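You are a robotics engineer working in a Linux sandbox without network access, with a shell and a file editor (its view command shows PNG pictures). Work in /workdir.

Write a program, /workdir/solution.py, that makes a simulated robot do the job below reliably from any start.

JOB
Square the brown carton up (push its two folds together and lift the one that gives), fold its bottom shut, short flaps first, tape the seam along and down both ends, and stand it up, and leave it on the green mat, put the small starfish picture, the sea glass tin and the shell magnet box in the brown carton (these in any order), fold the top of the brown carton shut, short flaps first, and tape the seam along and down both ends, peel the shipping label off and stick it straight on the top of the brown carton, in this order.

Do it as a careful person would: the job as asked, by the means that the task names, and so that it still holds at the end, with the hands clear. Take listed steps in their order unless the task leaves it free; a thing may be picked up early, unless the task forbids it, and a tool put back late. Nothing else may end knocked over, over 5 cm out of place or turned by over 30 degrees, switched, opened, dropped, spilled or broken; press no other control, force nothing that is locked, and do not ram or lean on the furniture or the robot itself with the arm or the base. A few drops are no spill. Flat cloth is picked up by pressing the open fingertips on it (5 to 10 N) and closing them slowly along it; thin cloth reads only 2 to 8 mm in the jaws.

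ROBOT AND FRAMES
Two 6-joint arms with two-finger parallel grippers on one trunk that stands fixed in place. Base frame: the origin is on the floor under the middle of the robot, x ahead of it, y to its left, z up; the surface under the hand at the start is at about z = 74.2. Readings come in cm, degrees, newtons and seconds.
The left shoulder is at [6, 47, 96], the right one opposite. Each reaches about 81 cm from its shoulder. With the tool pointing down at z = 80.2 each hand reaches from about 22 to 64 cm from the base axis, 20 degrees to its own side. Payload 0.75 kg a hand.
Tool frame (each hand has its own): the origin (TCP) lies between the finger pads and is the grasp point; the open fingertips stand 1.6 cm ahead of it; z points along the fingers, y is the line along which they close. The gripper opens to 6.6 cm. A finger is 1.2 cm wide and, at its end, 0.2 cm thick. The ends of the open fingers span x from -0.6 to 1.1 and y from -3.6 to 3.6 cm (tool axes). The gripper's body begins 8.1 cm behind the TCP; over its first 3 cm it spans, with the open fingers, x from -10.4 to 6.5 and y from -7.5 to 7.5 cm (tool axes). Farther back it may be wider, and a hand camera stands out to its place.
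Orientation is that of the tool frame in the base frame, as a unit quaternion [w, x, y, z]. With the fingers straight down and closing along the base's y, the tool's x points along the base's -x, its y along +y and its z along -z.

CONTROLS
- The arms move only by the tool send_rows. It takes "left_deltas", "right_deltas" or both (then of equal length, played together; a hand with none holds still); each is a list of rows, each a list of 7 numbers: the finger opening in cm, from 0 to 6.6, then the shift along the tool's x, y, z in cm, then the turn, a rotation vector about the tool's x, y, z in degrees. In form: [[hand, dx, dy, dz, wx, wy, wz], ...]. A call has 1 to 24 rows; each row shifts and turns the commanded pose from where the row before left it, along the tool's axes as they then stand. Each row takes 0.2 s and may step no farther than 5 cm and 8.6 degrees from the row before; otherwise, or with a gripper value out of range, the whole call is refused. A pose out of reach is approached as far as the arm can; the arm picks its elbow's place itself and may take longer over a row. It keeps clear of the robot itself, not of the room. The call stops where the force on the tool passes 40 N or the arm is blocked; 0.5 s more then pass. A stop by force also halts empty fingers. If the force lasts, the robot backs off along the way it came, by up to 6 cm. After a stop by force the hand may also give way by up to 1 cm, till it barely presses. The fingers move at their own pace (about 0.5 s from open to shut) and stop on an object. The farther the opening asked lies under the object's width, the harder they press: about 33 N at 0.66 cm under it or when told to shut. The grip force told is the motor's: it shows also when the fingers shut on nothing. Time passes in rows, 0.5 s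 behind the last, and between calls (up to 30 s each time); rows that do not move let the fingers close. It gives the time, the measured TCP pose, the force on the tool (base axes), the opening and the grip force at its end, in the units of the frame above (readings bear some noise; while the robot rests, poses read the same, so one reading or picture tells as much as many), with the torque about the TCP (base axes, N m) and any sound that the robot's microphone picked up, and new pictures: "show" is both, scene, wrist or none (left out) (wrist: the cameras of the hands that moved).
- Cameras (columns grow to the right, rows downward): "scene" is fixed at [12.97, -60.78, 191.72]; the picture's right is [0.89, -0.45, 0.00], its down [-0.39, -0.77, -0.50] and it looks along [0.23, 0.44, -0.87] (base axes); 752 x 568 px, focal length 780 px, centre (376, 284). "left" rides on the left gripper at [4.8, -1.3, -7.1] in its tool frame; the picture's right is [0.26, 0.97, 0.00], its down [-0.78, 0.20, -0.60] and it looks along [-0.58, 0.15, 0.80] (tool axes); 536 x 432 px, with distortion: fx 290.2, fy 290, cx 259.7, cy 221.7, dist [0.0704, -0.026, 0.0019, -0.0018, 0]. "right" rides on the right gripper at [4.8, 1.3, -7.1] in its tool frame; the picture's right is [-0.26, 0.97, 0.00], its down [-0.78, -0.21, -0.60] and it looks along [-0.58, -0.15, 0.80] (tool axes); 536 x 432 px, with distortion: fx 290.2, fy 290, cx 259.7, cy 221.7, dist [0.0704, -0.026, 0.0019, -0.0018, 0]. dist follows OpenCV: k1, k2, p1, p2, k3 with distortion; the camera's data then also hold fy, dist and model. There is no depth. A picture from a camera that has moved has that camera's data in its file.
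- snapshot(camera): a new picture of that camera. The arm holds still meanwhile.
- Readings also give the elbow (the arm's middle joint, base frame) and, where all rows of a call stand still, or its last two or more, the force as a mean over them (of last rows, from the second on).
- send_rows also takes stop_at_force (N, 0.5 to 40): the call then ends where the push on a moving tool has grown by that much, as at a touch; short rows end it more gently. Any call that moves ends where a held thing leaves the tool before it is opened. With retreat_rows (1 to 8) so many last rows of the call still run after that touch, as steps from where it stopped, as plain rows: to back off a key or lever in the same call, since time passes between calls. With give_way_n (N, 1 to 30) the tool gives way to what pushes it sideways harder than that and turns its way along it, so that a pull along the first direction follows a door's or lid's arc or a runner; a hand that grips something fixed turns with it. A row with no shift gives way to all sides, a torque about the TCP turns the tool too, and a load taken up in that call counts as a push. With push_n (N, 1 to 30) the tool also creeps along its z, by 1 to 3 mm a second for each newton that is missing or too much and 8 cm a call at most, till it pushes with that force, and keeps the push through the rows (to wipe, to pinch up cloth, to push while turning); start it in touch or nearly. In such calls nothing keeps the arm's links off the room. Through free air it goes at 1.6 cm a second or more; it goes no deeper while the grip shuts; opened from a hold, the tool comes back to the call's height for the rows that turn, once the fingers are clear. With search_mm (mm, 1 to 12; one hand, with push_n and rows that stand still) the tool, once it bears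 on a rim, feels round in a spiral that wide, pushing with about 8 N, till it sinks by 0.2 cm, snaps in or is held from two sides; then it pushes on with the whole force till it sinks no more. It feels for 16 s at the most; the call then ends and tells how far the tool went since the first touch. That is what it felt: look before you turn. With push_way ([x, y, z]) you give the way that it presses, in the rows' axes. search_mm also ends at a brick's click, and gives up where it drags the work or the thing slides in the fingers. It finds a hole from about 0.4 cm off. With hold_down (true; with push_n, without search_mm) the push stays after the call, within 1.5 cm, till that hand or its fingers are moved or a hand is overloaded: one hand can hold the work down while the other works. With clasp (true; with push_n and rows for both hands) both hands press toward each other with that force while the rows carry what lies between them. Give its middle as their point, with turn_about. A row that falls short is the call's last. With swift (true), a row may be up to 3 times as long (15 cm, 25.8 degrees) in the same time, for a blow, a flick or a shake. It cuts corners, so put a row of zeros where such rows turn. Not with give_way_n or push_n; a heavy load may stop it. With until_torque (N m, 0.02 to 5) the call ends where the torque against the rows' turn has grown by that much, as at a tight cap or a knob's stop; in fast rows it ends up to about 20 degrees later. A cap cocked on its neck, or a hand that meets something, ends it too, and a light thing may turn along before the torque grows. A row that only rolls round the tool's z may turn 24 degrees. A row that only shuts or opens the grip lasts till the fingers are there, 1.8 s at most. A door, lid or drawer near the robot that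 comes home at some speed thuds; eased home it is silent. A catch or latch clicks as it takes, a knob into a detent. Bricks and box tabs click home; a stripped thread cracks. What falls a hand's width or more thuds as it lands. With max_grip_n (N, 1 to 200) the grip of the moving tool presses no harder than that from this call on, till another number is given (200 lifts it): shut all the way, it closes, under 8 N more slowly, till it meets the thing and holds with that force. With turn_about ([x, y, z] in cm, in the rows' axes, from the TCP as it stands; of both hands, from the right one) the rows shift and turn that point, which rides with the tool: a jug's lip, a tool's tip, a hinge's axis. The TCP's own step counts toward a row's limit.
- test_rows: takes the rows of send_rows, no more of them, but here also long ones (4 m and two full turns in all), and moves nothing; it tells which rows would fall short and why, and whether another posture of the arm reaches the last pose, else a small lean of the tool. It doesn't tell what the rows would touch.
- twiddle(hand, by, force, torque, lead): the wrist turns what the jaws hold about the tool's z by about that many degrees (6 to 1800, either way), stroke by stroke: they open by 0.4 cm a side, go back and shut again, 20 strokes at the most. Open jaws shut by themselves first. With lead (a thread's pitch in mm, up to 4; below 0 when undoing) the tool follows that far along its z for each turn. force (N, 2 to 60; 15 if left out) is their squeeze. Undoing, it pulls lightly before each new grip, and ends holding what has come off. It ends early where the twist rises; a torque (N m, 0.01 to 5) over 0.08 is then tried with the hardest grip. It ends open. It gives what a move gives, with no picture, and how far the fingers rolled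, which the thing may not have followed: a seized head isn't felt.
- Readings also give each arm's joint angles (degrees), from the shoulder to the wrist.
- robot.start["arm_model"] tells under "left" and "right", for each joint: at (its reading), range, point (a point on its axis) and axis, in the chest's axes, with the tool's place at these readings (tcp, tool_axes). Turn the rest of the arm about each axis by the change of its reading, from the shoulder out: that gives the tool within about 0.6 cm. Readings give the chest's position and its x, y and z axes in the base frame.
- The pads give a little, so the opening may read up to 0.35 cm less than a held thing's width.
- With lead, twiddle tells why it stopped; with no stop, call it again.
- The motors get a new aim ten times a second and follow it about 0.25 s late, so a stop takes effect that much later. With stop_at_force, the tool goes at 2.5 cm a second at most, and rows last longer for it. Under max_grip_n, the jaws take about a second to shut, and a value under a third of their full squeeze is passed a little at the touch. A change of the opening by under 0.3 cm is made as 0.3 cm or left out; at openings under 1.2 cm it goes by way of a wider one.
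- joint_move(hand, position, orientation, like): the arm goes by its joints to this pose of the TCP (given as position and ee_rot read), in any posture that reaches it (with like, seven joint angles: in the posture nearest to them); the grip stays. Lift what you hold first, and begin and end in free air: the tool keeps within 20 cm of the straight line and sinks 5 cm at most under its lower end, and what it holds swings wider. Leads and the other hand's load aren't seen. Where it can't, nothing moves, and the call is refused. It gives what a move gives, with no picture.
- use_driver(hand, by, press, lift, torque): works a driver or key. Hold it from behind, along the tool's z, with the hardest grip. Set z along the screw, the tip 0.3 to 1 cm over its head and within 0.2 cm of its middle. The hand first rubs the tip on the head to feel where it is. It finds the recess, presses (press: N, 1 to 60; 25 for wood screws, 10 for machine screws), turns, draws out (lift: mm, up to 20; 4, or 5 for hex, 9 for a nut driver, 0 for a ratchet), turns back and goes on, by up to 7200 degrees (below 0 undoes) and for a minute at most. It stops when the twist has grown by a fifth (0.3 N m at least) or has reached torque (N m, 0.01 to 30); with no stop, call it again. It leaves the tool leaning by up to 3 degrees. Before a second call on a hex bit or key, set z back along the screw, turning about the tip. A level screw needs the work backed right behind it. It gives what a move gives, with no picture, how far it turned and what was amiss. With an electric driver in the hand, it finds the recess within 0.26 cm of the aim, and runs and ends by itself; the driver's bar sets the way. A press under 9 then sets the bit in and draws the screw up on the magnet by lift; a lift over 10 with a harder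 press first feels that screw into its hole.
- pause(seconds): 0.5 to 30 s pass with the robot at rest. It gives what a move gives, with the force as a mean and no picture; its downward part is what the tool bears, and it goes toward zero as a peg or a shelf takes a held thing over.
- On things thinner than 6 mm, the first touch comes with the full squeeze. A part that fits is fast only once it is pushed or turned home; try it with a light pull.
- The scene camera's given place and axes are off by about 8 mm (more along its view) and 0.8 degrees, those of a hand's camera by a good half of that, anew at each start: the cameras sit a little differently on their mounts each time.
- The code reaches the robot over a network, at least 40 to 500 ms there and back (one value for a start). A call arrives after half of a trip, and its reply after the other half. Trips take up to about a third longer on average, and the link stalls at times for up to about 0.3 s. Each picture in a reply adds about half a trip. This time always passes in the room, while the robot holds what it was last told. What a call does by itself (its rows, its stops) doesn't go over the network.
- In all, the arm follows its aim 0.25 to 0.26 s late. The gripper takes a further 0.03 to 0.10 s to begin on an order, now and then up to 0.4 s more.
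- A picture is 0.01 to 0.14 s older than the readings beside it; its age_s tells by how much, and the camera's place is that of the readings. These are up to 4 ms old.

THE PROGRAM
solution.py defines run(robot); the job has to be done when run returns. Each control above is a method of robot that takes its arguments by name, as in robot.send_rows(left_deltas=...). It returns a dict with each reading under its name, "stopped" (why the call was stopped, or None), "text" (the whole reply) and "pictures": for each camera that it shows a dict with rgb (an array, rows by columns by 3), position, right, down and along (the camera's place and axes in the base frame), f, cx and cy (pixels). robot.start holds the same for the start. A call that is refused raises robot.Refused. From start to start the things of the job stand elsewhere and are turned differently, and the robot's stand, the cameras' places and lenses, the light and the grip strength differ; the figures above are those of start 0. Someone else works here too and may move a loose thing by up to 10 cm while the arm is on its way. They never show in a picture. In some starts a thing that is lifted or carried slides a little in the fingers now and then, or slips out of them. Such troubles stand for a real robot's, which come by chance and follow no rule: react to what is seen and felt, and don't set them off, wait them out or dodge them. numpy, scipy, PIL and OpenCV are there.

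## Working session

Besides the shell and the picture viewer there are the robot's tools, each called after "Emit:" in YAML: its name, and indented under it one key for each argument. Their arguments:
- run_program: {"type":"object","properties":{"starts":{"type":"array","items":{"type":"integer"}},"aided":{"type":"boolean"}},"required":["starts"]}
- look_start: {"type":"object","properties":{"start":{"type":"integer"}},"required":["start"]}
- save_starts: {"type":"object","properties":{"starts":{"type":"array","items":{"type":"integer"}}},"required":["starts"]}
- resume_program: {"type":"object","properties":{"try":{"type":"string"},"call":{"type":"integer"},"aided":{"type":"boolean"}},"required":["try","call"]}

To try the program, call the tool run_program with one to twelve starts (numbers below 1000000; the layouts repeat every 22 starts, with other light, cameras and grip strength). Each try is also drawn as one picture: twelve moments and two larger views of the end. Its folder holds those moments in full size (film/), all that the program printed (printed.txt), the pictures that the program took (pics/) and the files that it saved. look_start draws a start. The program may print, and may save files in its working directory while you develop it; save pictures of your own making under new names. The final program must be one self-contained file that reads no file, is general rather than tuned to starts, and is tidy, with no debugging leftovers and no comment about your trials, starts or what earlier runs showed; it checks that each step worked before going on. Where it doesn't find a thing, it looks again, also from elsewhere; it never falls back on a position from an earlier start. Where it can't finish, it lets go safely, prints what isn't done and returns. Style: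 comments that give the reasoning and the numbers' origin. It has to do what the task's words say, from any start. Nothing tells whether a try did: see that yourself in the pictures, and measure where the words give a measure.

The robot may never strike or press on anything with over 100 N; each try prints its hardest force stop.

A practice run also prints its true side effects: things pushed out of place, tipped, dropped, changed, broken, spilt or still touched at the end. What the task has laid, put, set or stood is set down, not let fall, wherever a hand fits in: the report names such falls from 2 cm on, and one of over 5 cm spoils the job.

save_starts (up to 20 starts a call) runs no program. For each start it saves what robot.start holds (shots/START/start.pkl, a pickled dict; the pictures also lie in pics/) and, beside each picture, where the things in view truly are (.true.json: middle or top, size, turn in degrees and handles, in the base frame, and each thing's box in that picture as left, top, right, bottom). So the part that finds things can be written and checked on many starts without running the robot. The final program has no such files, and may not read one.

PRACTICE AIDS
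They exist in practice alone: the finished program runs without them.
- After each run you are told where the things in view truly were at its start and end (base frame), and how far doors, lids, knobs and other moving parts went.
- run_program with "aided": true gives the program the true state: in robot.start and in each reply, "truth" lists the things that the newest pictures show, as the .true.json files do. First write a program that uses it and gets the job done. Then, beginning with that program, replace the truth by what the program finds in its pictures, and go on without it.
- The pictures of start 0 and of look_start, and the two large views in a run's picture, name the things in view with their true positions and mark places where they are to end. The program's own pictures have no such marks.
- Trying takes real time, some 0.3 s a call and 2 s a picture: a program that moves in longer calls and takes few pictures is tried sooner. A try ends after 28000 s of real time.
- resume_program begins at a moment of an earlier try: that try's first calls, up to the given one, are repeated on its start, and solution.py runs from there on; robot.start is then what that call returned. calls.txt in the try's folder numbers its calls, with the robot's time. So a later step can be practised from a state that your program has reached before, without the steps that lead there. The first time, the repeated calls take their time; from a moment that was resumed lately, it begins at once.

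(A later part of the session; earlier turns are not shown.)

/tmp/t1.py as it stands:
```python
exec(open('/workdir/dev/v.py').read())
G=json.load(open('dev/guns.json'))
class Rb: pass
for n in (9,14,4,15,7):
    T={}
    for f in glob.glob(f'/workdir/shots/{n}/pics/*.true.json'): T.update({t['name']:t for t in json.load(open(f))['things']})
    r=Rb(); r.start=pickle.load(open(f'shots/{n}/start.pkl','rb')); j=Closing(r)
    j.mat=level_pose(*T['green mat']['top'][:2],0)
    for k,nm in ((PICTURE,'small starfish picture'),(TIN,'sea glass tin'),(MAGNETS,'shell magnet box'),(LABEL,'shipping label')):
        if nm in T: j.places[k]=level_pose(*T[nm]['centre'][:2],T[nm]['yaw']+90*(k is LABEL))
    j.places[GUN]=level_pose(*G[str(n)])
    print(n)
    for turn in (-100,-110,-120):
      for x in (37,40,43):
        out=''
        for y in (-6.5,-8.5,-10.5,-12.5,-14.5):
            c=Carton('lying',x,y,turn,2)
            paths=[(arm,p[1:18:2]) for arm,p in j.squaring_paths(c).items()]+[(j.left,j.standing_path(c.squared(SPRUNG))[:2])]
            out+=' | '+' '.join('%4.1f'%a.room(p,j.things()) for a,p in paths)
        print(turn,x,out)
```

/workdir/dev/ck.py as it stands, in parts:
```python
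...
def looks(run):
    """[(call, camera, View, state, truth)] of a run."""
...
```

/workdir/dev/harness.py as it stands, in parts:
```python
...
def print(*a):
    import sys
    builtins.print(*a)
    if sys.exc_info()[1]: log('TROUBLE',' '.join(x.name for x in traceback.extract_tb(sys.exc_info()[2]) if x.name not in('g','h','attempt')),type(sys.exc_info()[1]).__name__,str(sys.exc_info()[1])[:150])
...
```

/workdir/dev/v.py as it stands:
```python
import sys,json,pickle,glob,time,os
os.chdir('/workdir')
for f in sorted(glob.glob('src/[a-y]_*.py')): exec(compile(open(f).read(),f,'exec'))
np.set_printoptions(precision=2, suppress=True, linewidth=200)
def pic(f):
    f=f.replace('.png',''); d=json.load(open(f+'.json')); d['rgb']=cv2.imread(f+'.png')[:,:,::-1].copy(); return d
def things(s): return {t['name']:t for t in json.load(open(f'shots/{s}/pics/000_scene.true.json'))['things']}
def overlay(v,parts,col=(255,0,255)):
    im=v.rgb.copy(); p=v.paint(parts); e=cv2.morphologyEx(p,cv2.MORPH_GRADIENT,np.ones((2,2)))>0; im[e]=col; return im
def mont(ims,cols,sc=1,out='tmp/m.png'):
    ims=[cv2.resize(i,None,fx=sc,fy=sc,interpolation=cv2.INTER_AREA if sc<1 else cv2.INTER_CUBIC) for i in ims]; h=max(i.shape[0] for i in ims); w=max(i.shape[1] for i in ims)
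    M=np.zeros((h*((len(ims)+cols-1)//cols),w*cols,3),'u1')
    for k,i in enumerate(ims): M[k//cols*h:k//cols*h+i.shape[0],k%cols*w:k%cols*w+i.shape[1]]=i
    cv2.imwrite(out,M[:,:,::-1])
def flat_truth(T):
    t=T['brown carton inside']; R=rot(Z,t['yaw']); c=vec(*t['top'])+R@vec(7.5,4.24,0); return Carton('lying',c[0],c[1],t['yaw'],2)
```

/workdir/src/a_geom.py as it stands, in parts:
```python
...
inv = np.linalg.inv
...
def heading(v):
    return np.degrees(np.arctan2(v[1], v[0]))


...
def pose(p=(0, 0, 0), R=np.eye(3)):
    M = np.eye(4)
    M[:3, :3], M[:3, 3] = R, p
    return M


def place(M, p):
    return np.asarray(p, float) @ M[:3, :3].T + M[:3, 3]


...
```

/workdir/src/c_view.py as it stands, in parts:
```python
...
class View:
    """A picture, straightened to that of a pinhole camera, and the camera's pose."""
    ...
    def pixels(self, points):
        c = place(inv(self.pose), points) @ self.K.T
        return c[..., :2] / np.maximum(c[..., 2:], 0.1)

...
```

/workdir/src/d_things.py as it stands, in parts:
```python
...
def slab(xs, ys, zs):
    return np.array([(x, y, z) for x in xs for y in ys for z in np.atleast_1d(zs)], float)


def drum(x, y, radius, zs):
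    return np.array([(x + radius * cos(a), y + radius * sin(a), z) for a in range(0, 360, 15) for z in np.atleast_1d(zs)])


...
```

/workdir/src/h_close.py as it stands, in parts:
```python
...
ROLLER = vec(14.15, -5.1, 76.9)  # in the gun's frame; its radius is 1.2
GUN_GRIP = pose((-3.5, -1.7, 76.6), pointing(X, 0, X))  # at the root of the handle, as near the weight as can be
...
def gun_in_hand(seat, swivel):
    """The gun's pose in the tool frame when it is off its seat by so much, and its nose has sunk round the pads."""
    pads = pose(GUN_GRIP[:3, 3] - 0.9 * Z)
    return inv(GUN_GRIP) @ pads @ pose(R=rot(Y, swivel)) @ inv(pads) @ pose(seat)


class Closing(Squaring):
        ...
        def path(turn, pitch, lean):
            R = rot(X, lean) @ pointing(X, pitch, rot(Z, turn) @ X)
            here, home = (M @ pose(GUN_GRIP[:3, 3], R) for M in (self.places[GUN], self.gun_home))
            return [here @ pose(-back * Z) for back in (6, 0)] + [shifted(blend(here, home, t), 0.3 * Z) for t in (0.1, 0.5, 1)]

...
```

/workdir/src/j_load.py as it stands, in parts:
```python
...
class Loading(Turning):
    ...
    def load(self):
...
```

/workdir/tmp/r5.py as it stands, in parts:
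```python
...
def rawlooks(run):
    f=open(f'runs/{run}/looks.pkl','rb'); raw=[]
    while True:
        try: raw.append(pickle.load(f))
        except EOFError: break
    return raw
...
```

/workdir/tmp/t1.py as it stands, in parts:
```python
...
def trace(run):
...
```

View /workdir/tmp/m.png

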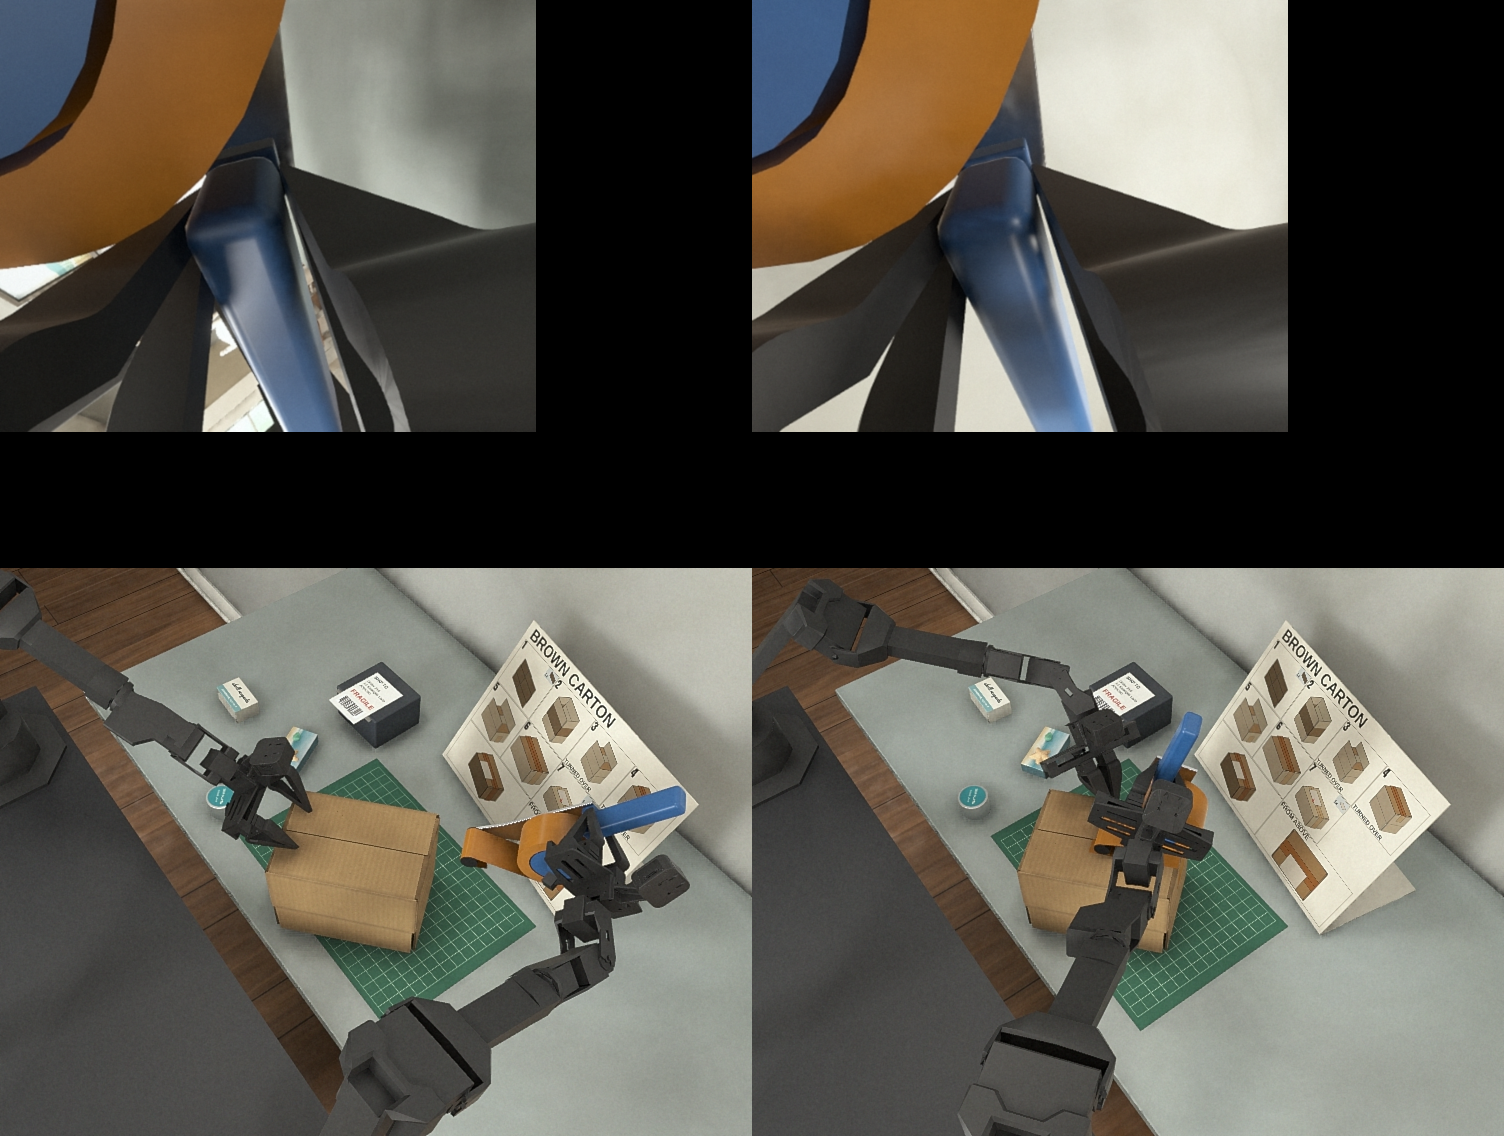

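```bash
cd /workdir && ls -t tmp/*.py | head -20; for f in tmp/r[1-7].py; do echo "## $f"; head -c 900 $f; done | cut -c1-260
```

```text
tmp/a1.py
tmp/t2.py
tmp/t1.py
tmp/r9.py
tmp/r8.py
tmp/r7.py
tmp/r6.py
tmp/r5.py
tmp/solution.py
tmp/e3.py
tmp/e2.py
tmp/e1.py
tmp/r4.py
tmp/r3.py
tmp/r2.py
tmp/r1.py
tmp/c4.py
tmp/c3.py
tmp/c2.py
tmp/c1.py
## tmp/r1.py
exec(open('/workdir/dev/ck.py').read())
def rawlooks(run):
    f=open(f'runs/{run}/looks.pkl','rb'); raw=[]
    while True:
        try: raw.append(pickle.load(f))
        except EOFError: break
    return raw
run='077_start28'; R=[(l,r) for l,r in zip(looks(run),rawlooks(run)) if l[1]=='right' and 1.5<r[5][1][1]<2.8]
SW=[1,6,10,7,6,6,25,50,49,49]
if __name__=='__main__':
  ims=[]
  for (l,r),sw in list(zip(R,SW))[:8]:
    v=l[2](); read=r[5][1][0]; held=read@inv(GUN_GRIP@pose(R=rot(Y,sw))); print(l[0],l[4].get('blue tape gun'))
    im=overlay(v,GUN.at(held)); 
    if sw in(1,10,25): ims+=[im,np.uint8(255*np.dstack([v.orange,v.clear*0.3,v.blue])),np.uint8(np.dstack([ramp(v.redness-v.blueness,-1,1.5)]*3)*255)]
  mont(ims,3,1)
## tmp/r2.py
exec(open('/workdir/tmp/r1.py').read().split("if __name__")[0])
def parts_for(g):
    cx,cy,ro,rh,zf,zh,x1,hz=g
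    return [(drum(cx,cy,ro,(74.6,zf)),2),(drum(cx,cy,rh,zh),1),(slab((-15.35,x1),(-2.75,-0.65),(75,hz)),1)]
g0=vec(3.9,0.8,5.2,3.6,79.4,79.6,-2.0,77.9)
def fitone(v,read,g,start,spread):
    held=read@inv(GUN_GRIP); pivot=pose(GUN_GRIP[:3,3])
    def moved(p): return pivot@pose(p[:3],rot(Y,p[3]))@inv(pivot)
    def parts(p): return [(place(held@moved(p),c),n) for c,n in parts_for(g)]
    maps=[ramp(v.blueness-v.redness,0.1,0.25),v.card]
    fit,ag=v.match(maps,parts,start,spread,(16,8,4))
    return fit,ag,parts(fit)
if __name__=='__main__':
  ims=[]; first=None
  for (l,r),sw in list(zip(R,SW))[:8]:
    v=l[2](); read=r[5][1][0]; t=time.time()
    fit,ag,P=fitone(v,read,g0,(0,0,0,5),(0.5,0.2,0.5,15))
    if first is None: first=fitone(v,read,g0,(0,0,0,0),(0.5,0.2,0.5,0.1))[0];## tmp/r3.py
exec(open('/workdir/tmp/r1.py').read().split("if __name__")[0])
np.set_printoptions(precision=2)
def parts_for(g):
    cx,cy,ro,rh,zf,zh,x1,hz,y0,y1,zb=g[:11]
    return [(drum(cx,cy,ro,(74.6,zf)),2),(drum(cx,cy,rh,zh),1),(slab((-15.35,x1),(y0,y1),(zb,hz)),1)]
g0=vec(3.9,0.8,5.2,3.6,79.4,79.6,-2.0,77.9,-2.75,-0.65,75, 0,0)
sg=vec(.3,.3,.3,.3,.3,.3,.3,.3,.2,.2,.5, .5,.5)
V=[(l[2](),r[5][1][0]) for l,r in R[1:8]]; S0=vec(*SW[1:8])
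def sh(im): return cv2.GaussianBlur(cv2.resize(np.float32(im),(134,108),interpolation=cv2.INTER_AREA),(0,0),1.2)
D=[]
for v,read in V:
    care=sh(v.clear); D.append((care,[sh(m*v.clear)/np.maximum(care,.05) for m in (ramp(v.blueness-v.redness,0.1,0.25),v.card)]))
def P(k,g,s):
    pv=pose(GUN_GRIP[:3,3]+(g[11],0,g[12])); M=V[k][1]@inv(GUN_GRIP)@pv@pose(R=rot(Y,s))@inv(pv)
    return [(place(M,c),n) for c,n in parts_for(g)]
def res(p):
    g=g0+p[:13]*sg; out=[p*## tmp/r4.py
exec(open('/workdir/tmp/r1.py').read().split("if __name__")[0])
np.set_printoptions(precision=2)
GUN_ROLL = [(drum(3.6, 0.8, 5.15, (74.6, 79.4)), 2), (drum(3.6, 0.8, 3.5, 79.4), 1)]
PV=pose((-3.5,-1.7,75.7))
def see(v,read,start,spread):
    gun=read@inv(GUN_GRIP)
    def parts(p): return [(place(gun@PV@pose(R=rot(Y,p[3]))@inv(PV)@pose(p[:3]),c),n) for c,n in GUN_ROLL]
    f,a=v.match([ramp(v.blueness-v.redness,0.1,0.25),v.card],parts,start,spread,(16,8,4)); return f,a,v.misfit
V=[(l[2](),r[5][1][0]) for l,r in R[:8]]
for ref in (0,1):
  seat,a,m=see(*V[ref],(0,0,0,SW[ref]),(.5,.2,.5,.001)); print('seat',seat,a,m)
  for k in range(8):
    print(SW[k],*[ '%s %.2f |'%(f,a) for f,a,m in (see(*V[k],(*seat[:3],8),s) for s in ((1e-3,1e-3,1e-3,15),(.3,1e-3,1e-3,15),(.3,.2,1e-3,15)))])
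## tmp/r5.py
exec(open('/workdir/dev/ck.py').read())
def rawlooks(run):
    f=open(f'runs/{run}/looks.pkl','rb'); raw=[]
    while True:
        try: raw.append(pickle.load(f))
        except EOFError: break
    return raw
def gunlooks(run):
    return [(l,r) for l,r in zip(looks(run),rawlooks(run)) if l[1]=='right' and 1.5<r[5][1][1]<2.8]
if __name__=='__main__':
    ims=[]
    for run in ('078_start37','078_start30','078_start29'):
        for l,r in gunlooks(run)[:2]:
            print(run,l[0],l[4].get('blue tape gun')); ims.append(l[2]().rgb)
    mont(ims,2,1)
## tmp/r6.py
exec(open('/workdir/tmp/r5.py').read().split("if __name__")[0])
for n in range(20):
    s=pickle.load(open(f'shots/{n}/start.pkl','rb')); out=[]
    for a in('left','right'):
        p=s['pictures'][a]; w,x,y,z=s[a+'_ee_rot']; T=pose(s[a+'_position'],Rotation.from_quat([x,y,z,w]).as_matrix())
        C=inv(T)@pose(p['position'],axes(p['along'],x=vec(*p['right']))); out+=[C[:3,3],C[:3,2],'%.0f'%p['f'],p['rgb'].shape[:2],np.round(p.get('dist',[0])[:2],2)]
    print(n,*out)
for run in sorted(glob.glob('runs/078_*')):
    out=[]
    for a in('left','right'):
        d=json.load(open(sorted(glob.glob(run+'/pics/*_%s.json'%a))[3])); out+=['%.0f'%d['f'],d['cx'],d['cy']]
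    j=load(run[5:]); print(run,*out,np.round((j.right.mount@inv(j.right.camera))[:3,3],2),np.round((j.left.mount@inv(j.left.camera))[:3,3],2))
## tmp/r7.py
exec(open('/workdir/tmp/r5.py').read().split("if __name__")[0])
np.set_printoptions(precision=1)
D=[]
for run in sorted(glob.glob('runs/078_*')):
    k=0
    for l,r in gunlooks(run[5:]):
        g=l[4].get('blue tape gun'); read=r[5][1][0]
        if not g or not g.get('handles'): continue
        G=inv(read@inv(GUN_GRIP)); a,b=place(G,g['centre']),place(G,g['handles'][0]); d=a-b
        sw=-heading((d[0],d[2])); ref=g['tilt']<70 and g['centre'][2]<85
        v=l[2](); D.append((run[14:],l[0],ref,sw,a,v.rgb,v.K,v.pose,v.clear,read))
pickle.dump(D,open('tmp/gunD.pkl','wb')); print(len(D))
```

```bash
cd /workdir && cat > tmp/s1.py <<'E'
exec(open('/workdir/tmp/r5.py').read().split("if __name__")[0])
np.set_printoptions(precision=1)
D=[]
for run in sorted(glob.glob('runs/07[5678]_*')):
    try: LL=list(zip(looks(run[5:]),rawlooks(run[5:])))
    except Exception as e: print(run,e); continue
    for l,r in LL:
        if l[1]!='scene' or not 1.5<r[5][1][1]<2.8: continue
        g=l[4].get('blue tape gun'); read=r[5][1][0]
        if not g or not g.get('handles'): continue
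        G=inv(read@inv(GUN_GRIP)); a,b=place(G,g['centre']),place(G,g['handles'][0]); d=a-b
        sw=-heading((d[0],d[2])); tw=heading(d)-heading((9.38,1.66))
        c=l[3]['carton']; x=place(inv(c.rim),place(read@inv(GUN_GRIP),ROLLER))
        if x[0]<12: continue
        try: v=l[2]()
        except Exception: continue
        D.append((run[5:],l[0],c,sw,a,v.rgb,v.K,v.pose,v.clear,read,tw,r[5]))
        print(run[5:],l[0],'sw %.1f tw %.1f'%(sw,tw),a,x,v.pose[:3,3])
pickle.dump(D,open('tmp/gunS.pkl','wb')); print(len(D))
E
python3 tmp/s1.py
```

```text
075_start0 264 sw 7.5 tw 1.1 [ 0.4 -0.1 76.7] [17.5 -3.2  4.6] [ 11.8 -60.7 189.9]
075_start1 255 sw 9.7 tw 1.1 [ 0.1  0.1 76.4] [17.4 -3.9  4. ] [  3.4 -66.7 182.4]
075_start10 276 sw 8.4 tw 0.9 [ 0.4 -0.  76.3] [17.  -2.1  4.5] [-28.2  82.7 225.6]
075_start11 274 sw 9.7 tw 1.4 [ 0.3  0.  76.4] [17.3 -3.6  5. ] [ 29.1 -54.3 157.9]
075_start3 292 sw 48.4 tw 4.9 [ 0.4  0.2 74. ] [18.2 -5.6  5.3] [ 30.7 -51.6 157.6]
075_start4 272 sw 10.4 tw 1.1 [ 0.2 -0.1 76.5] [18.  -3.5  5. ] [ 26.  -40.7 158.2]
075_start5 259 sw 7.3 tw 0.7 [ 0.3  0.1 76.5] [17.2 -1.7  4.1] [-25.7  87.5 225.6]
075_start5 554 sw 8.3 tw 0.2 [ 0.3 -0.  76.5] [17.2 -1.7  4.5] [-25.7  87.5 225.6]
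075_start6 259 sw 10.0 tw 0.9 [ 0.4 -0.  76.1] [15.2 -6.3  1.6] [ 13.1  84.9 188.1]
075_start7 255 sw 11.2 tw 0.6 [ 0.2  0.  76.2] [17.9 -4.7  5.2] [ 23.4 -72.9 138.2]
075_start8 292 sw 8.1 tw 0.5 [ 0.3  0.  76.6] [16.8 -2.5  4.6] [ 25.9 -46.9 158.1]
076_start13 276 sw 29.4 tw 2.0 [ 1.1 -0.1 72.6] [16.9 -1.7  4.3] [-35.5  95.2 219. ]
076_start13 336 sw 3.3 tw -0.0 [ 0.5 -0.1 76.8] [17.  -0.9  4.3] [-35.5  95.2 219. ]
076_start13 742 sw 52.2 tw 6.5 [ 0.2 -0.  72.6] [17.4 -1.5  4.3] [-35.5  95.2 219. ]
076_start13 820 sw 2.0 tw 0.5 [ 0.2 -0.  76.7] [17.3 -0.7  4.5] [-35.5  95.2 219. ]
076_start14 260 sw 3.9 tw 1.3 [ 0.2  0.2 76.7] [17.  -1.7  4.4] [ 35.6 -73.2 136. ]
076_start14 729 sw 3.0 tw 0.8 [ 0.3  0.2 76.7] [17.3 -0.7  4.3] [ 35.6 -73.2 136. ]
076_start14 809 sw 6.2 tw 1.2 [ 0.2  0.1 76.3] [17.4 -1.7  4.8] [ 35.6 -73.2 136. ]
076_start14 912 sw 6.0 tw 0.6 [ 0.3  0.1 76.7] [16.9 -1.8  4.4] [ 35.6 -73.2 136. ]
076_start17 283 sw 3.1 tw 0.0 [ 0.6  0.2 77. ] [17.2 -1.9  4.5] [  9.5 -70.5 182.9]
076_start17 368 sw 4.0 tw 0.8 [ 0.6  0.2 76.7] [17.1 -1.5  4.4] [  9.5 -70.5 182.9]
076_start19 366 sw 2.5 tw 1.1 [ 0.4  0.1 76.8] [17.8 -0.8  5.1] [ 20.4 -60.1 148.8]
076_start19 740 sw 2.6 tw 1.4 [ 0.1  0.  76.8] [17.4 -0.9  4.6] [ 20.4 -60.1 148.8]
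076_start19 846 sw 2.6 tw 1.0 [ 0.5 -0.  76.8] [17.9 -0.7  4.7] [ 20.4 -60.1 148.8]
076_start2 268 sw 52.2 tw 6.9 [ 0.3 -0.1 72.5] [17.1 -1.6  4.4] [ 20.1 -57.8 148.6]
076_start2 351 sw 2.4 tw 0.0 [ 0.3 -0.1 76.9] [16.9 -1.5  4.5] [ 20.1 -57.8 148.6]
076_start2 671 sw 49.2 tw 5.1 [ 0.7 -0.1 73.3] [17.  -1.7  4.4] [ 20.1 -57.8 148.6]
076_start2 743 sw 3.8 tw 0.1 [ 0.3 -0.1 76.8] [17.2 -1.6  4.5] [ 20.1 -57.8 148.6]
076_start22 267 sw 4.9 tw 0.5 [ 0.3  0.2 76.9] [17.3 -1.8  4.7] [ -1.7  73.5 185.7]
076_start22 620 sw 4.8 tw 0.3 [ 0.3  0.2 77. ] [17.8 -1.2  4.7] [ -1.7  73.5 185.7]
076_start23 267 sw 4.9 tw 0.8 [ 0.1 -0.1 76.2] [17.3 -2.1  4.5] [ 16.6 -54.7 150.3]
076_start23 677 sw 2.4 tw 0.6 [ 0.3 -0.2 76.7] [17.3 -0.8  4.8] [ 16.6 -54.7 150.3]
076_start25 270 sw 3.1 tw 0.2 [ 0.4  0.2 77. ] [17.  -0.5  4.6] [ 31.6 -66.2 137. ]
076_start25 702 sw 2.7 tw 0.6 [ 0.5  0.2 77. ] [17.2 -0.6  4.6] [ 31.6 -66.2 137. ]
076_start25 811 sw 10.1 tw 0.1 [-0.1  0.1 76.2] [17.4 -1.3  4.3] [ 31.6 -66.2 137. ]
076_start25 868 sw 3.2 tw 0.4 [ 0.4  0.2 76.9] [17.1 -0.6  4.7] [ 31.6 -66.2 137. ]
076_start25 953 sw 7.6 tw 0.6 [ 0.5  0.  76.6] [17.1 -2.2  4.6] [ 31.6 -66.2 137. ]
076_start28 262 sw 6.7 tw 0.5 [ 0.8 -0.  76.5] [17.4 -0.9  4.9] [-41.3  94.9 209.8]
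076_start28 599 sw 8.2 tw 0.6 [ 0.5 -0.1 76.1] [17.9 -2.8  4.4] [-41.3  94.9 209.8]
076_start32 249 sw 2.9 tw 1.0 [ 0.2  0.  76.8] [16.9 -1.6  4.4] [  5.1 -59.5 193.1]
076_start32 611 sw 3.7 tw 1.4 [ 0.3 -0.  76.8] [16.9 -1.2  4.6] [  5.1 -59.5 193.1]
076_start8 270 sw 3.8 tw 0.3 [ 0.5 -0.1 77. ] [17.2 -0.8  4.3] [ 25.7 -47.  157.9]
077_start28 636 sw 9.6 tw -0.1 [ 0.3 -0.  76. ] [16.9 -1.6  4.1] [-41.3  94.9 209.8]
078_start26 269 sw 5.6 tw 0.7 [ 0.2 -0.1 76.6] [17.4  0.   4.2] [ -4.4 -78.2 216.5]
078_start26 665 sw 7.6 tw 0.9 [ 0.8 -0.1 76.5] [17.5  0.3  4.6] [ -4.4 -78.2 216.5]
078_start26 804 sw 4.8 tw 0.3 [ 0.3 -0.2 76.4] [17.2 -0.4  4. ] [ -4.4 -78.2 216.5]
078_start26 1054 sw 2.8 tw 0.8 [ 0.  -0.1 76.7] [17.5  0.8  4.8] [ -4.4 -78.2 216.5]
078_start27 271 sw 4.7 tw 0.6 [ 0.2  0.1 76.5] [17.5 -0.4  4.7] [-11.6 -33.  156.8]
078_start27 413 sw 4.7 tw 0.8 [ 0.2  0.  76.6] [17.   0.1  4.6] [-11.6 -33.  156.8]
078_start27 776 sw 6.1 tw 1.2 [ 0.3  0.  76.3] [17.4 -0.1  4.5] [-11.6 -33.  156.8]
078_start27 836 sw 4.7 tw 0.5 [ 0.3  0.  76.5] [17.1 -0.3  4.8] [-11.6 -33.  156.8]
078_start29 275 sw 19.5 tw 3.6 [ 5.2  0.4 76.9] [17.6 -2.3  5.1] [ 27.  -13.7 177.9]
078_start30 323 sw 4.0 tw 0.2 [ 0.   0.1 76.8] [17.2  0.3  4.5] [ 12.7 -65.1 185.1]
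078_start30 429 sw 4.6 tw -0.6 [ 0.3 -0.  76.9] [17.   1.2  4.3] [ 12.7 -65.1 185.1]
078_start30 491 sw 4.3 tw -0.6 [ 0.2  0.  76.8] [17.2  0.8  4.5] [ 12.7 -65.1 185.1]
078_start30 556 sw 6.2 tw -0.2 [ 0.3 -0.1 76.6] [17.1  1.5  4.3] [ 12.7 -65.1 185.1]
078_start30 614 sw 5.5 tw -0.2 [ 0.3 -0.  76.7] [17.3  2.   4.6] [ 12.7 -65.1 185.1]
078_start30 674 sw 4.5 tw -0.7 [ 0.2 -0.  76.4] [17.1  0.4  4.1] [ 12.7 -65.1 185.1]
078_start33 268 sw 3.5 tw 0.0 [ 0.2  0.1 76.7] [17.1 -0.2  4.5] [-30.7  80.3 231.4]
078_start33 408 sw 1.1 tw 0.5 [ 0.3  0.1 77.1] [17.1  0.5  4.2] [-30.7  80.3 231.4]
078_start33 774 sw 7.3 tw 0.0 [-0.3  0.  76.9] [17.5  1.1  4.7] [-30.7  80.3 231.4]
078_start33 842 sw 2.2 tw -0.2 [ 0.4  0.1 77. ] [17.  -0.1  4.7] [-30.7  80.3 231.4]
078_start34 276 sw 2.9 tw 0.7 [ 0.2  0.  76.9] [17.1 -0.6  4.5] [  6.7 -61.6 187.3]
078_start34 641 sw 2.1 tw 0.9 [ 0.3 -0.  76.8] [17.5 -0.4  4.7] [  6.7 -61.6 187.3]
078_start37 273 sw 4.6 tw 0.7 [ 0.2 -0.1 76.8] [17.3 -0.4  4.8] [ 21.7 -69.2 135.4]
078_start37 331 sw 4.9 tw 0.9 [ 0.3 -0.1 76.6] [17.1 -0.3  3.8] [ 21.7 -69.2 135.4]
078_start37 389 sw 5.2 tw 1.1 [ 0.4 -0.1 76.6] [17.3 -0.1  4.9] [ 21.7 -69.2 135.4]
078_start37 446 sw 6.1 tw 1.0 [ 0.3 -0.1 76.4] [17.2 -0.3  4. ] [ 21.7 -69.2 135.4]
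078_start37 504 sw 5.7 tw 1.1 [ 0.2 -0.1 76.7] [17.3 -0.1  4.8] [ 21.7 -69.2 135.4]
078_start37 612 sw 6.6 tw 1.4 [ 0.4 -0.1 76.6] [17.2 -0.2  4.6] [ 21.7 -69.2 135.4]
078_start37 671 sw 4.9 tw 1.1 [ 0.1 -0.  76.6] [17.1 -0.6  4.6] [ 21.7 -69.2 135.4]
078_start37 730 sw 4.3 tw 0.7 [ 0.2 -0.1 76.7] [17.5  0.   4.5] [ 21.7 -69.2 135.4]
078_start37 794 sw 4.5 tw 1.2 [ 0.2 -0.1 76.7] [17.  -0.5  4.8] [ 21.7 -69.2 135.4]
078_start37 861 sw 4.3 tw 1.2 [ 0.3 -0.1 76.7] [17.2 -0.6  4.6] [ 21.7 -69.2 135.4]
078_start37 962 sw 4.4 tw 0.9 [ 0.3 -0.1 76.9] [17.3 -0.2  4.4] [ 21.7 -69.2 135.4]
078_start38 275 sw 3.8 tw 0.3 [ 0.4 -0.  76.6] [17.4 -0.1  4.9] [ 20.9 -80.2 170.8]
078_start38 675 sw 5.1 tw 0.1 [ 0.9 -0.1 76.8] [17.6 -0.1  4.2] [ 20.9 -80.2 170.8]
078_start40 277 sw 8.5 tw 0.8 [ 0.4  0.1 76.5] [17.7 -1.2  4.7] [  4.3 -35.9 159.2]
078_start40 654 sw 4.8 tw 1.0 [ 0.5  0.1 76.7] [17.2  0.2  4.4] [  4.3 -35.9 159.2]
078_start50 287 sw 3.0 tw 0.4 [ 0.4  0.2 77. ] [17.3 -0.2  4.7] [-66.5 -75.8 192.1]
078_start50 670 sw 2.1 tw -0.1 [ 0.5  0.1 77.2] [17.5 -0.5  4.8] [-66.5 -75.8 192.1]
078_start53 280 sw 2.7 tw 0.8 [ 0.5  0.2 77.1] [17.4 -0.2  4.6] [ 28.4 -66.3 154. ]
078_start54 275 sw 4.3 tw 1.2 [ 0.4  0.1 76.8] [17.7 -0.2  4.5] [  7.1 -72.9 181.8]
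078_start54 663 sw 4.0 tw 1.1 [ 0.4  0.2 76.9] [17.5  0.1  4.8] [  7.1 -72.9 181.8]
84
```

```bash
cd /workdir && cat > tmp/s2.py <<'E'
exec(open('/workdir/dev/v.py').read())
np.set_printoptions(precision=1)
D=pickle.load(open('tmp/gunS.pkl','rb'))
def mk(d):
    K=d[6]; v=View(dict(f=K[0,0],fy=K[1,1],cx=K[0,2],cy=K[1,2],rgb=d[5],position=(0,0,0),along=(0,0,1),right=(1,0,0))); v.pose=d[7]; v.clear=d[8].copy(); return v
def crop(v,d,im,n=130):
    u=v.pixels(place(d[9],(3,0,0))).astype(int); im=cv2.copyMakeBorder(im,n,n,n,n,cv2.BORDER_CONSTANT); return im[u[1]:u[1]+2*n,u[0]:u[0]+2*n]
MODEL=[(slab((-15.35,-2.2),(-2.7,-0.6),(75.3,78.5)),1),(drum(3.6,0.8,5.15,(74.6,79.4)),2),(drum(3.6,.8,3.5,79.4),1),(drum(14.15,-5.1,1.2,(74.5,79.3)),2)]
if __name__=='__main__':
  ims=[]
  for d in D:
    if (d[0],d[1]) in [('078_start34',276),('078_start33',268),('078_start37',273),('078_start50',287),('076_start22',267),('078_start27',271)]:
        v=mk(d); G=d[9]@gun_in_hand(0.3*X,d[3])
        ims+=[crop(v,d,overlay(v,[(place(G,c),n) for c,n in MODEL])),crop(v,d,np.uint8(255*np.dstack([v.orange,v.clear*0.3,v.blue])))]
  mont(ims,4,1.5)
E
python3 tmp/s2.py
```

```text
(no output)
```

View /workdir/tmp/m.png

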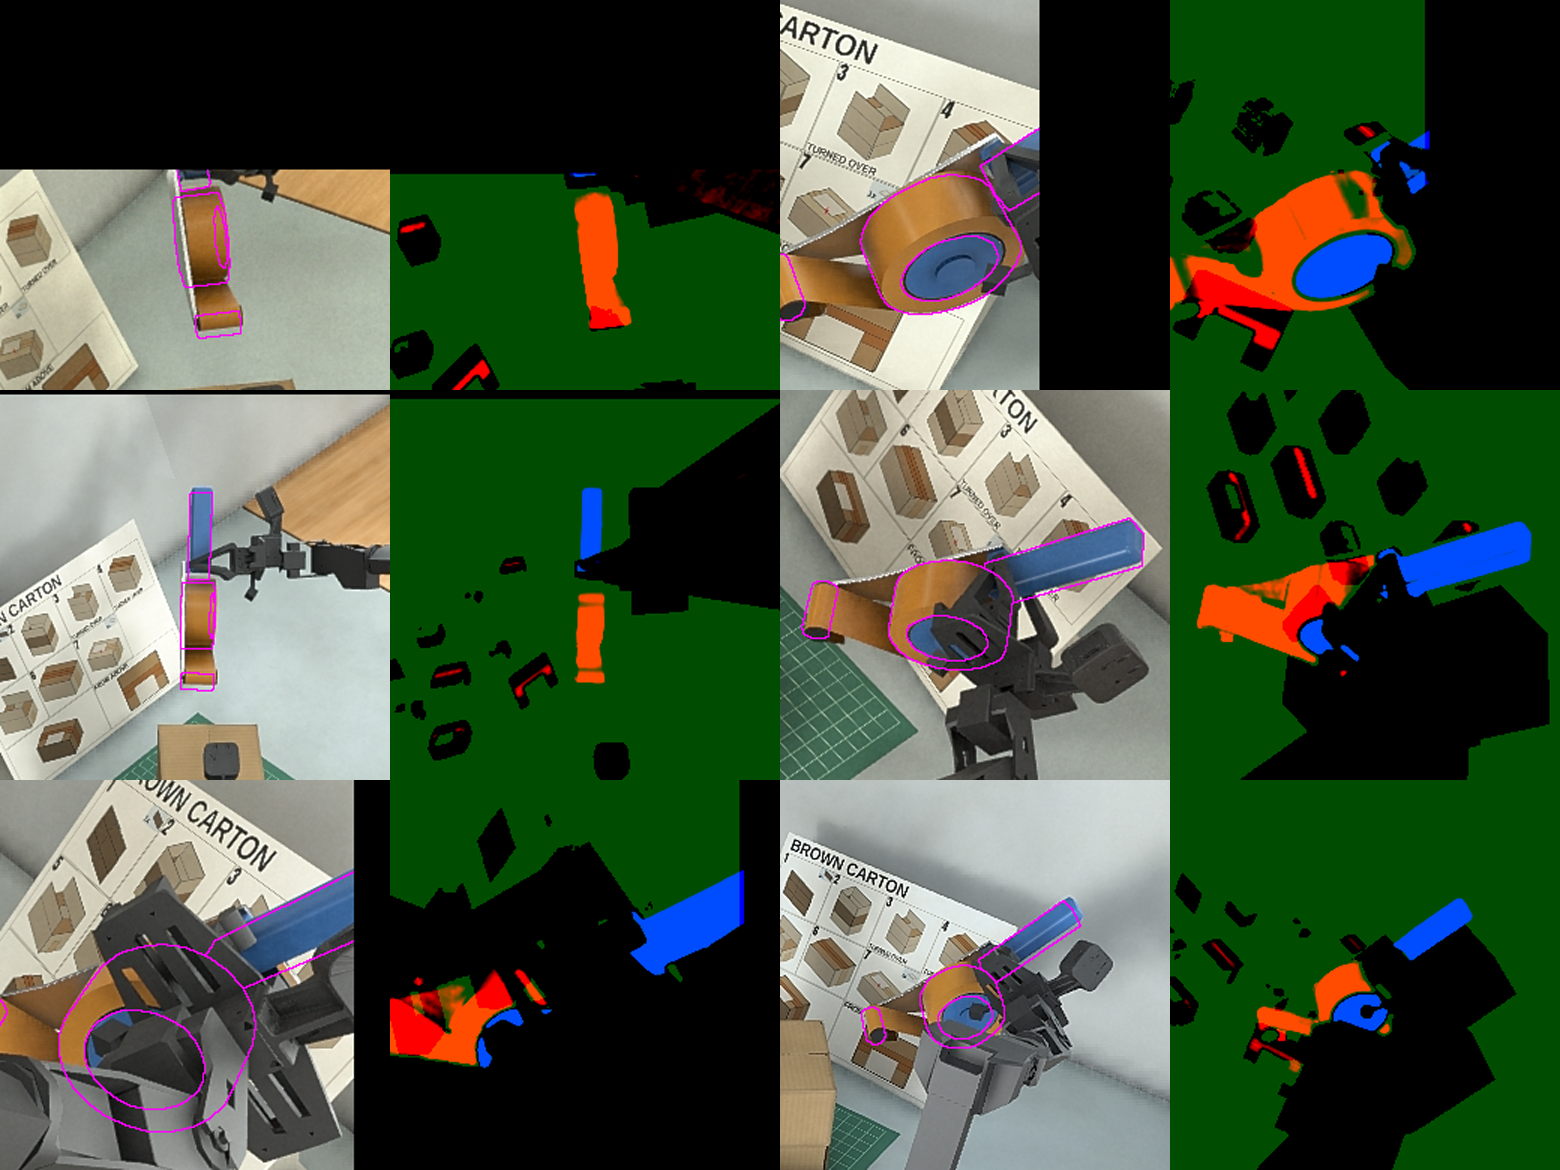

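```bash
cd /workdir && cat > tmp/t3.py <<'E'
import sys,glob; sys.path.insert(0,'tmp')
from t1 import *
rows=[]
for run in sorted(glob.glob('runs/078_*')):
    for t in trace(run[5:]):
        t=[r for r in t if r[10] and 1.9<r[8]<3.5]
        # the press: first row after the feel
        k=next((i for i in range(3,len(t)) if t[i][3]<-3.5 and t[i+1:i+2] and t[i+1][3]-t[i][3]>0.7),None)
        if k is None: continue
        res=np.mean([float(r[10][1]) for r in t[k-4:k]])
        seq=''.join('R' if 'rip' in r[11] else 'S' if 'snap' in r[11] else '.' for r in t[k:k+30])
        top=[r for r in t[k:] if 0.9<r[3]<2.1 and r[1]<10.7 and r[1]>5]
        rows.append((res,'%s %s res %.1f turnerr %.1f tw %s F%s %s | maxlag top %.1f res top %s'%(run[14:],t[k][0],res,t[k][12],[r[10][0] for r in t[k:k+3]],[int(r[6]) for r in t[k-1:k+3]],seq,max([r[4] for r in top[:4]]+[-9]),[r[10][1] for r in top[:3]])))
for r in sorted(rows): print(r[1].replace("'",""))
E
python3 tmp/t3.py
```

```text
30 565 res -11.0 turnerr 1.3 tw [1, 4, 4] F[3, 4, 2, 1] ............... | maxlag top -9.0 res top []
30 624 res -11.0 turnerr 1.4 tw [2, 6, 6] F[5, 4, 2, 2] ............... | maxlag top -9.0 res top []
30 442 res -9.5 turnerr 1.4 tw [2, 4, 6] F[4, 4, 4, 2] ............... | maxlag top -9.0 res top []
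33 785 res -9.5 turnerr -0.1 tw [1, 1, 2] F[4, 5, 4, 4] ............... | maxlag top -9.0 res top []
26 674 res -7.5 turnerr 0.1 tw [1, 3, 3] F[4, 5, 4, 4] ........R.R.....R.RR.R.....RR. | maxlag top 1.9 res top [-5, -5]
30 683 res -7.0 turnerr 1.3 tw [2, 5, 5] F[3, 4, 3, 2] .............. | maxlag top -9.0 res top []
26 280 res -6.0 turnerr -0.7 tw [2, 3, 4] F[4, 6, 3, 4] ..........R....R.RR.R.....R..S | maxlag top 2.0 res top [-5, -4, -4]
30 504 res -5.8 turnerr 1.2 tw [3, 5, 5] F[4, 4, 2, 2] .............. | maxlag top -9.0 res top []
37 455 res -5.8 turnerr 0.1 tw [4, 6, 7] F[4, 4, 2, 3] ............... | maxlag top -9.0 res top []
40 665 res -5.8 turnerr 0.7 tw [2, 5, 5] F[4, 5, 4, 4] ....RRR........ | maxlag top 1.9 res top [-5, -5]
27 786 res -5.2 turnerr 0.1 tw [1, 3, 4] F[4, 5, 4, 4] ............. | maxlag top -9.0 res top []
30 333 res -5.2 turnerr -0.2 tw [3, 6, 7] F[4, 6, 2, 2] ......R...R..... | maxlag top 2.1 res top [-4, -4, -4]
37 622 res -5.2 turnerr 3.0 tw [4, 7, 7] F[4, 5, 2, 3] ............... | maxlag top -9.0 res top []
26 813 res -5.0 turnerr 0.1 tw [2, 3, 3] F[4, 6, 4, 4] ........R......R.RR.R......R.. | maxlag top 1.9 res top [-6, -5, -4]
27 281 res -5.0 turnerr -1.1 tw [2, 3, 3] F[4, 6, 4, 4] .R......R.RR.R........S. | maxlag top 1.9 res top [-4, -5, -5]
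38 683 res -5.0 turnerr 0.3 tw [1, 3, 3] F[3, 4, 4, 3] RRR..R.RR.RR.R.....R..S. | maxlag top -0.1 res top [-2, -0]
37 398 res -4.8 turnerr -0.2 tw [3, 6, 6] F[4, 5, 2, 3] ............... | maxlag top -9.0 res top []
37 681 res -4.8 turnerr 2.9 tw [3, 5, 6] F[3, 5, 3, 2] ............... | maxlag top -9.0 res top []
26 1065 res -4.5 turnerr 0.3 tw [1, 3, 3] F[4, 6, 4, 5] ............. | maxlag top -9.0 res top []
37 514 res -4.5 turnerr -1.2 tw [4, 7, 5] F[4, 4, 2, 2] .....R..RRR.S.. | maxlag top -9.0 res top []
37 807 res -4.5 turnerr 3.8 tw [4, 6, 5] F[4, 4, 3, 1] .............. | maxlag top -9.0 res top []
37 340 res -4.2 turnerr -0.4 tw [4, 7, 7] F[5, 4, 2, 2] ............... | maxlag top -9.0 res top []
37 740 res -4.2 turnerr 3.0 tw [3, 6, 5] F[4, 4, 2, 2] ............... | maxlag top -9.0 res top []
40 287 res -4.2 turnerr -0.2 tw [3, 4, 5] F[4, 2, 3, 2] .RR...R.R.RR.R.....R..S. | maxlag top 1.6 res top [-4, -3]
27 424 res -4.0 turnerr 0.6 tw [1, 3, 3] F[5, 5, 5, 4] .R...RRR.RR.R......R..S. | maxlag top 0.4 res top [-3, -3, -2]
37 283 res -4.0 turnerr -0.7 tw [3, 6, 7] F[4, 4, 3, 3] ............... | maxlag top -9.0 res top []
37 872 res -4.0 turnerr 4.0 tw [4, 5, 6] F[3, 4, 3, 2] ............... | maxlag top -9.0 res top []
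37 972 res -4.0 turnerr 1.2 tw [3, 7, 7] F[4, 5, 2, 4] ..R.....RS. | maxlag top 0.1 res top [-5]
27 846 res -3.5 turnerr 0.1 tw [2, 3, 3] F[4, 6, 4, 4] RRR...R.R.RR.R.....R..S. | maxlag top 2.0 res top [-4, -4, -4]
38 285 res -3.2 turnerr 0.1 tw [1, 3, 3] F[3, 6, 3, 4] R.R...RRR.RRR......R..S. | maxlag top 0.8 res top [-4, -4, -3]
54 673 res -3.0 turnerr -0.5 tw [2, 4, 4] F[3, 5, 3, 4] RRR...R.R.RR.R.....RR.S. | maxlag top 1.7 res top [-4, -3, -2]
33 279 res -2.8 turnerr 0.3 tw [1, 3, 2] F[4, 7, 3, 2] .RR..R.R.RR.........S. | maxlag top 1.8 res top [-3, -3, -3]
50 297 res -2.5 turnerr -0.9 tw [1, 2, 2] F[4, 5, 3, 4] .RR...R.R.RR.R....RR..S. | maxlag top 1.3 res top [-3, -2, -1]
54 285 res -2.5 turnerr -0.6 tw [2, 5, 5] F[5, 6, 4, 4] .RR...RRR.RR.R......R..S. | maxlag top 0.0 res top [-3, -2]
33 419 res -2.2 turnerr -0.0 tw [1, 3, 3] F[4, 5, 2, 4] .RR...R.R.RR......RR..S. | maxlag top 1.6 res top [-3, -3, -2]
53 289 res -2.2 turnerr 0.1 tw [1, 3, 4] F[1, 4, 2, 4] .RR...RRR.RR.R.....R..S. | maxlag top -0.3 res top [-2, -2, -0]
34 289 res -1.8 turnerr -0.1 tw [1, 3, 3] F[4, 5, 3, 5] R.R...RRR.RR.......RR..S. | maxlag top 0.7 res top [-3, -2]
33 853 res -1.5 turnerr 0.0 tw [1, 3, 3] F[4, 5, 2, 4] RRR.RRR.RR.......RR.S. | maxlag top 0.6 res top [-2, -3]
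34 651 res -1.2 turnerr 0.0 tw [1, 4, 3] F[2, 5, 4, 4] RRR...RRR.RR.R.....RR.. | maxlag top -0.4 res top [-1, -1, -0]
50 680 res 0.0 turnerr 0.2 tw [1, 3, 3] F[3, 7, 4, 4] R.R...RRR.RR.R.....R..S. | maxlag top -0.1 res top [-1, -0, -0]
```

```bash
cd /workdir && head -c 1500 runs/078_start34/calls.txt; echo; cat > tmp/a1.py <<'E'
exec(open('/workdir/dev/ck.py').read())
ims=[]
for run,lo,hi in (('078_start34',335,365),('078_start54',335,365),('078_start50',345,375),('078_start26',340,365)):
    sel=[l for l in looks(run) if lo<l[0]<hi and l[1]!='scene'][:2]
    for l in sel: v=l[2](); print(run,l[0],l[1]); ims.append(v.rgb)
mont(ims,4,0.85)
E
python3 tmp/a1.py
```

```text
1 1.0 s joint_move
2 1.9 s joint_move
3 5.9 s send_rows
4 11.1 s send_rows
5 12.6 s send_rows
6 13.8 s pause
7 14.1 s snapshot
8 20.3 s send_rows
9 21.7 s joint_move
10 25.6 s send_rows
11 26.9 s pause
12 27.2 s snapshot
13 32.6 s send_rows
14 37.8 s send_rows
15 39.7 s send_rows
16 41.0 s pause
17 41.2 s snapshot
18 46.1 s send_rows
19 47.7 s joint_move
20 53.0 s send_rows
21 54.3 s send_rows
22 55.5 s pause
23 56.0 s snapshot
24 60.0 s send_rows
25 61.5 s joint_move
26 65.7 s send_rows
27 66.9 s pause
28 67.1 s snapshot
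29 70.8 s send_rows
30 72.6 s joint_move
31 74.5 s send_rows
32 75.8 s pause
33 76.0 s snapshot
34 81.5 s send_rows
35 82.9 s send_rows
36 89.3 s send_rows
37 91.0 s send_rows
38 92.3 s pause
39 92.6 s snapshot
40 95.8 s send_rows
41 97.5 s joint_move
42 99.4 s send_rows
43 100.7 s pause
44 100.9 s snapshot
45 104.0 s send_rows
46 105.9 s joint_move
47 109.5 s send_rows
48 110.7 s pause
49 110.9 s snapshot
50 116.5 s send_rows
51 117.5 s send_rows
52 119.2 s joint_move
53 123.6 s send_rows
54 124.8 s pause
55 125.1 s snapshot
56 130.6 s send_rows
57 135.7 s send_rows
58 141.0 s send_rows
59 144.0 s send_rows
60 145.2 s pause
61 145.5 s snapshot
62 149.0 s send_rows
63 150.2 s pause
64 150.5 s snapshot
65 155.6 s send_rows
66 157.1 s joint_move
67 161.2 s send_rows
68 165.5 s pause
69 165.7 s snapshot
70 169.3 s send_rows
71 170.6 s pause
72 170.8 s snapshot
73 176.3 s send_rows
74 177.6 s pause
75 177.8 s snapshot
76 184.4 s send_rows
77 185.7 s pause
78 186
078_start34 342 left
078_start34 346 right
078_start54 340 left
078_start54 344 right
078_start50 349 left
078_start50 353 right
078_start26 344 right
```

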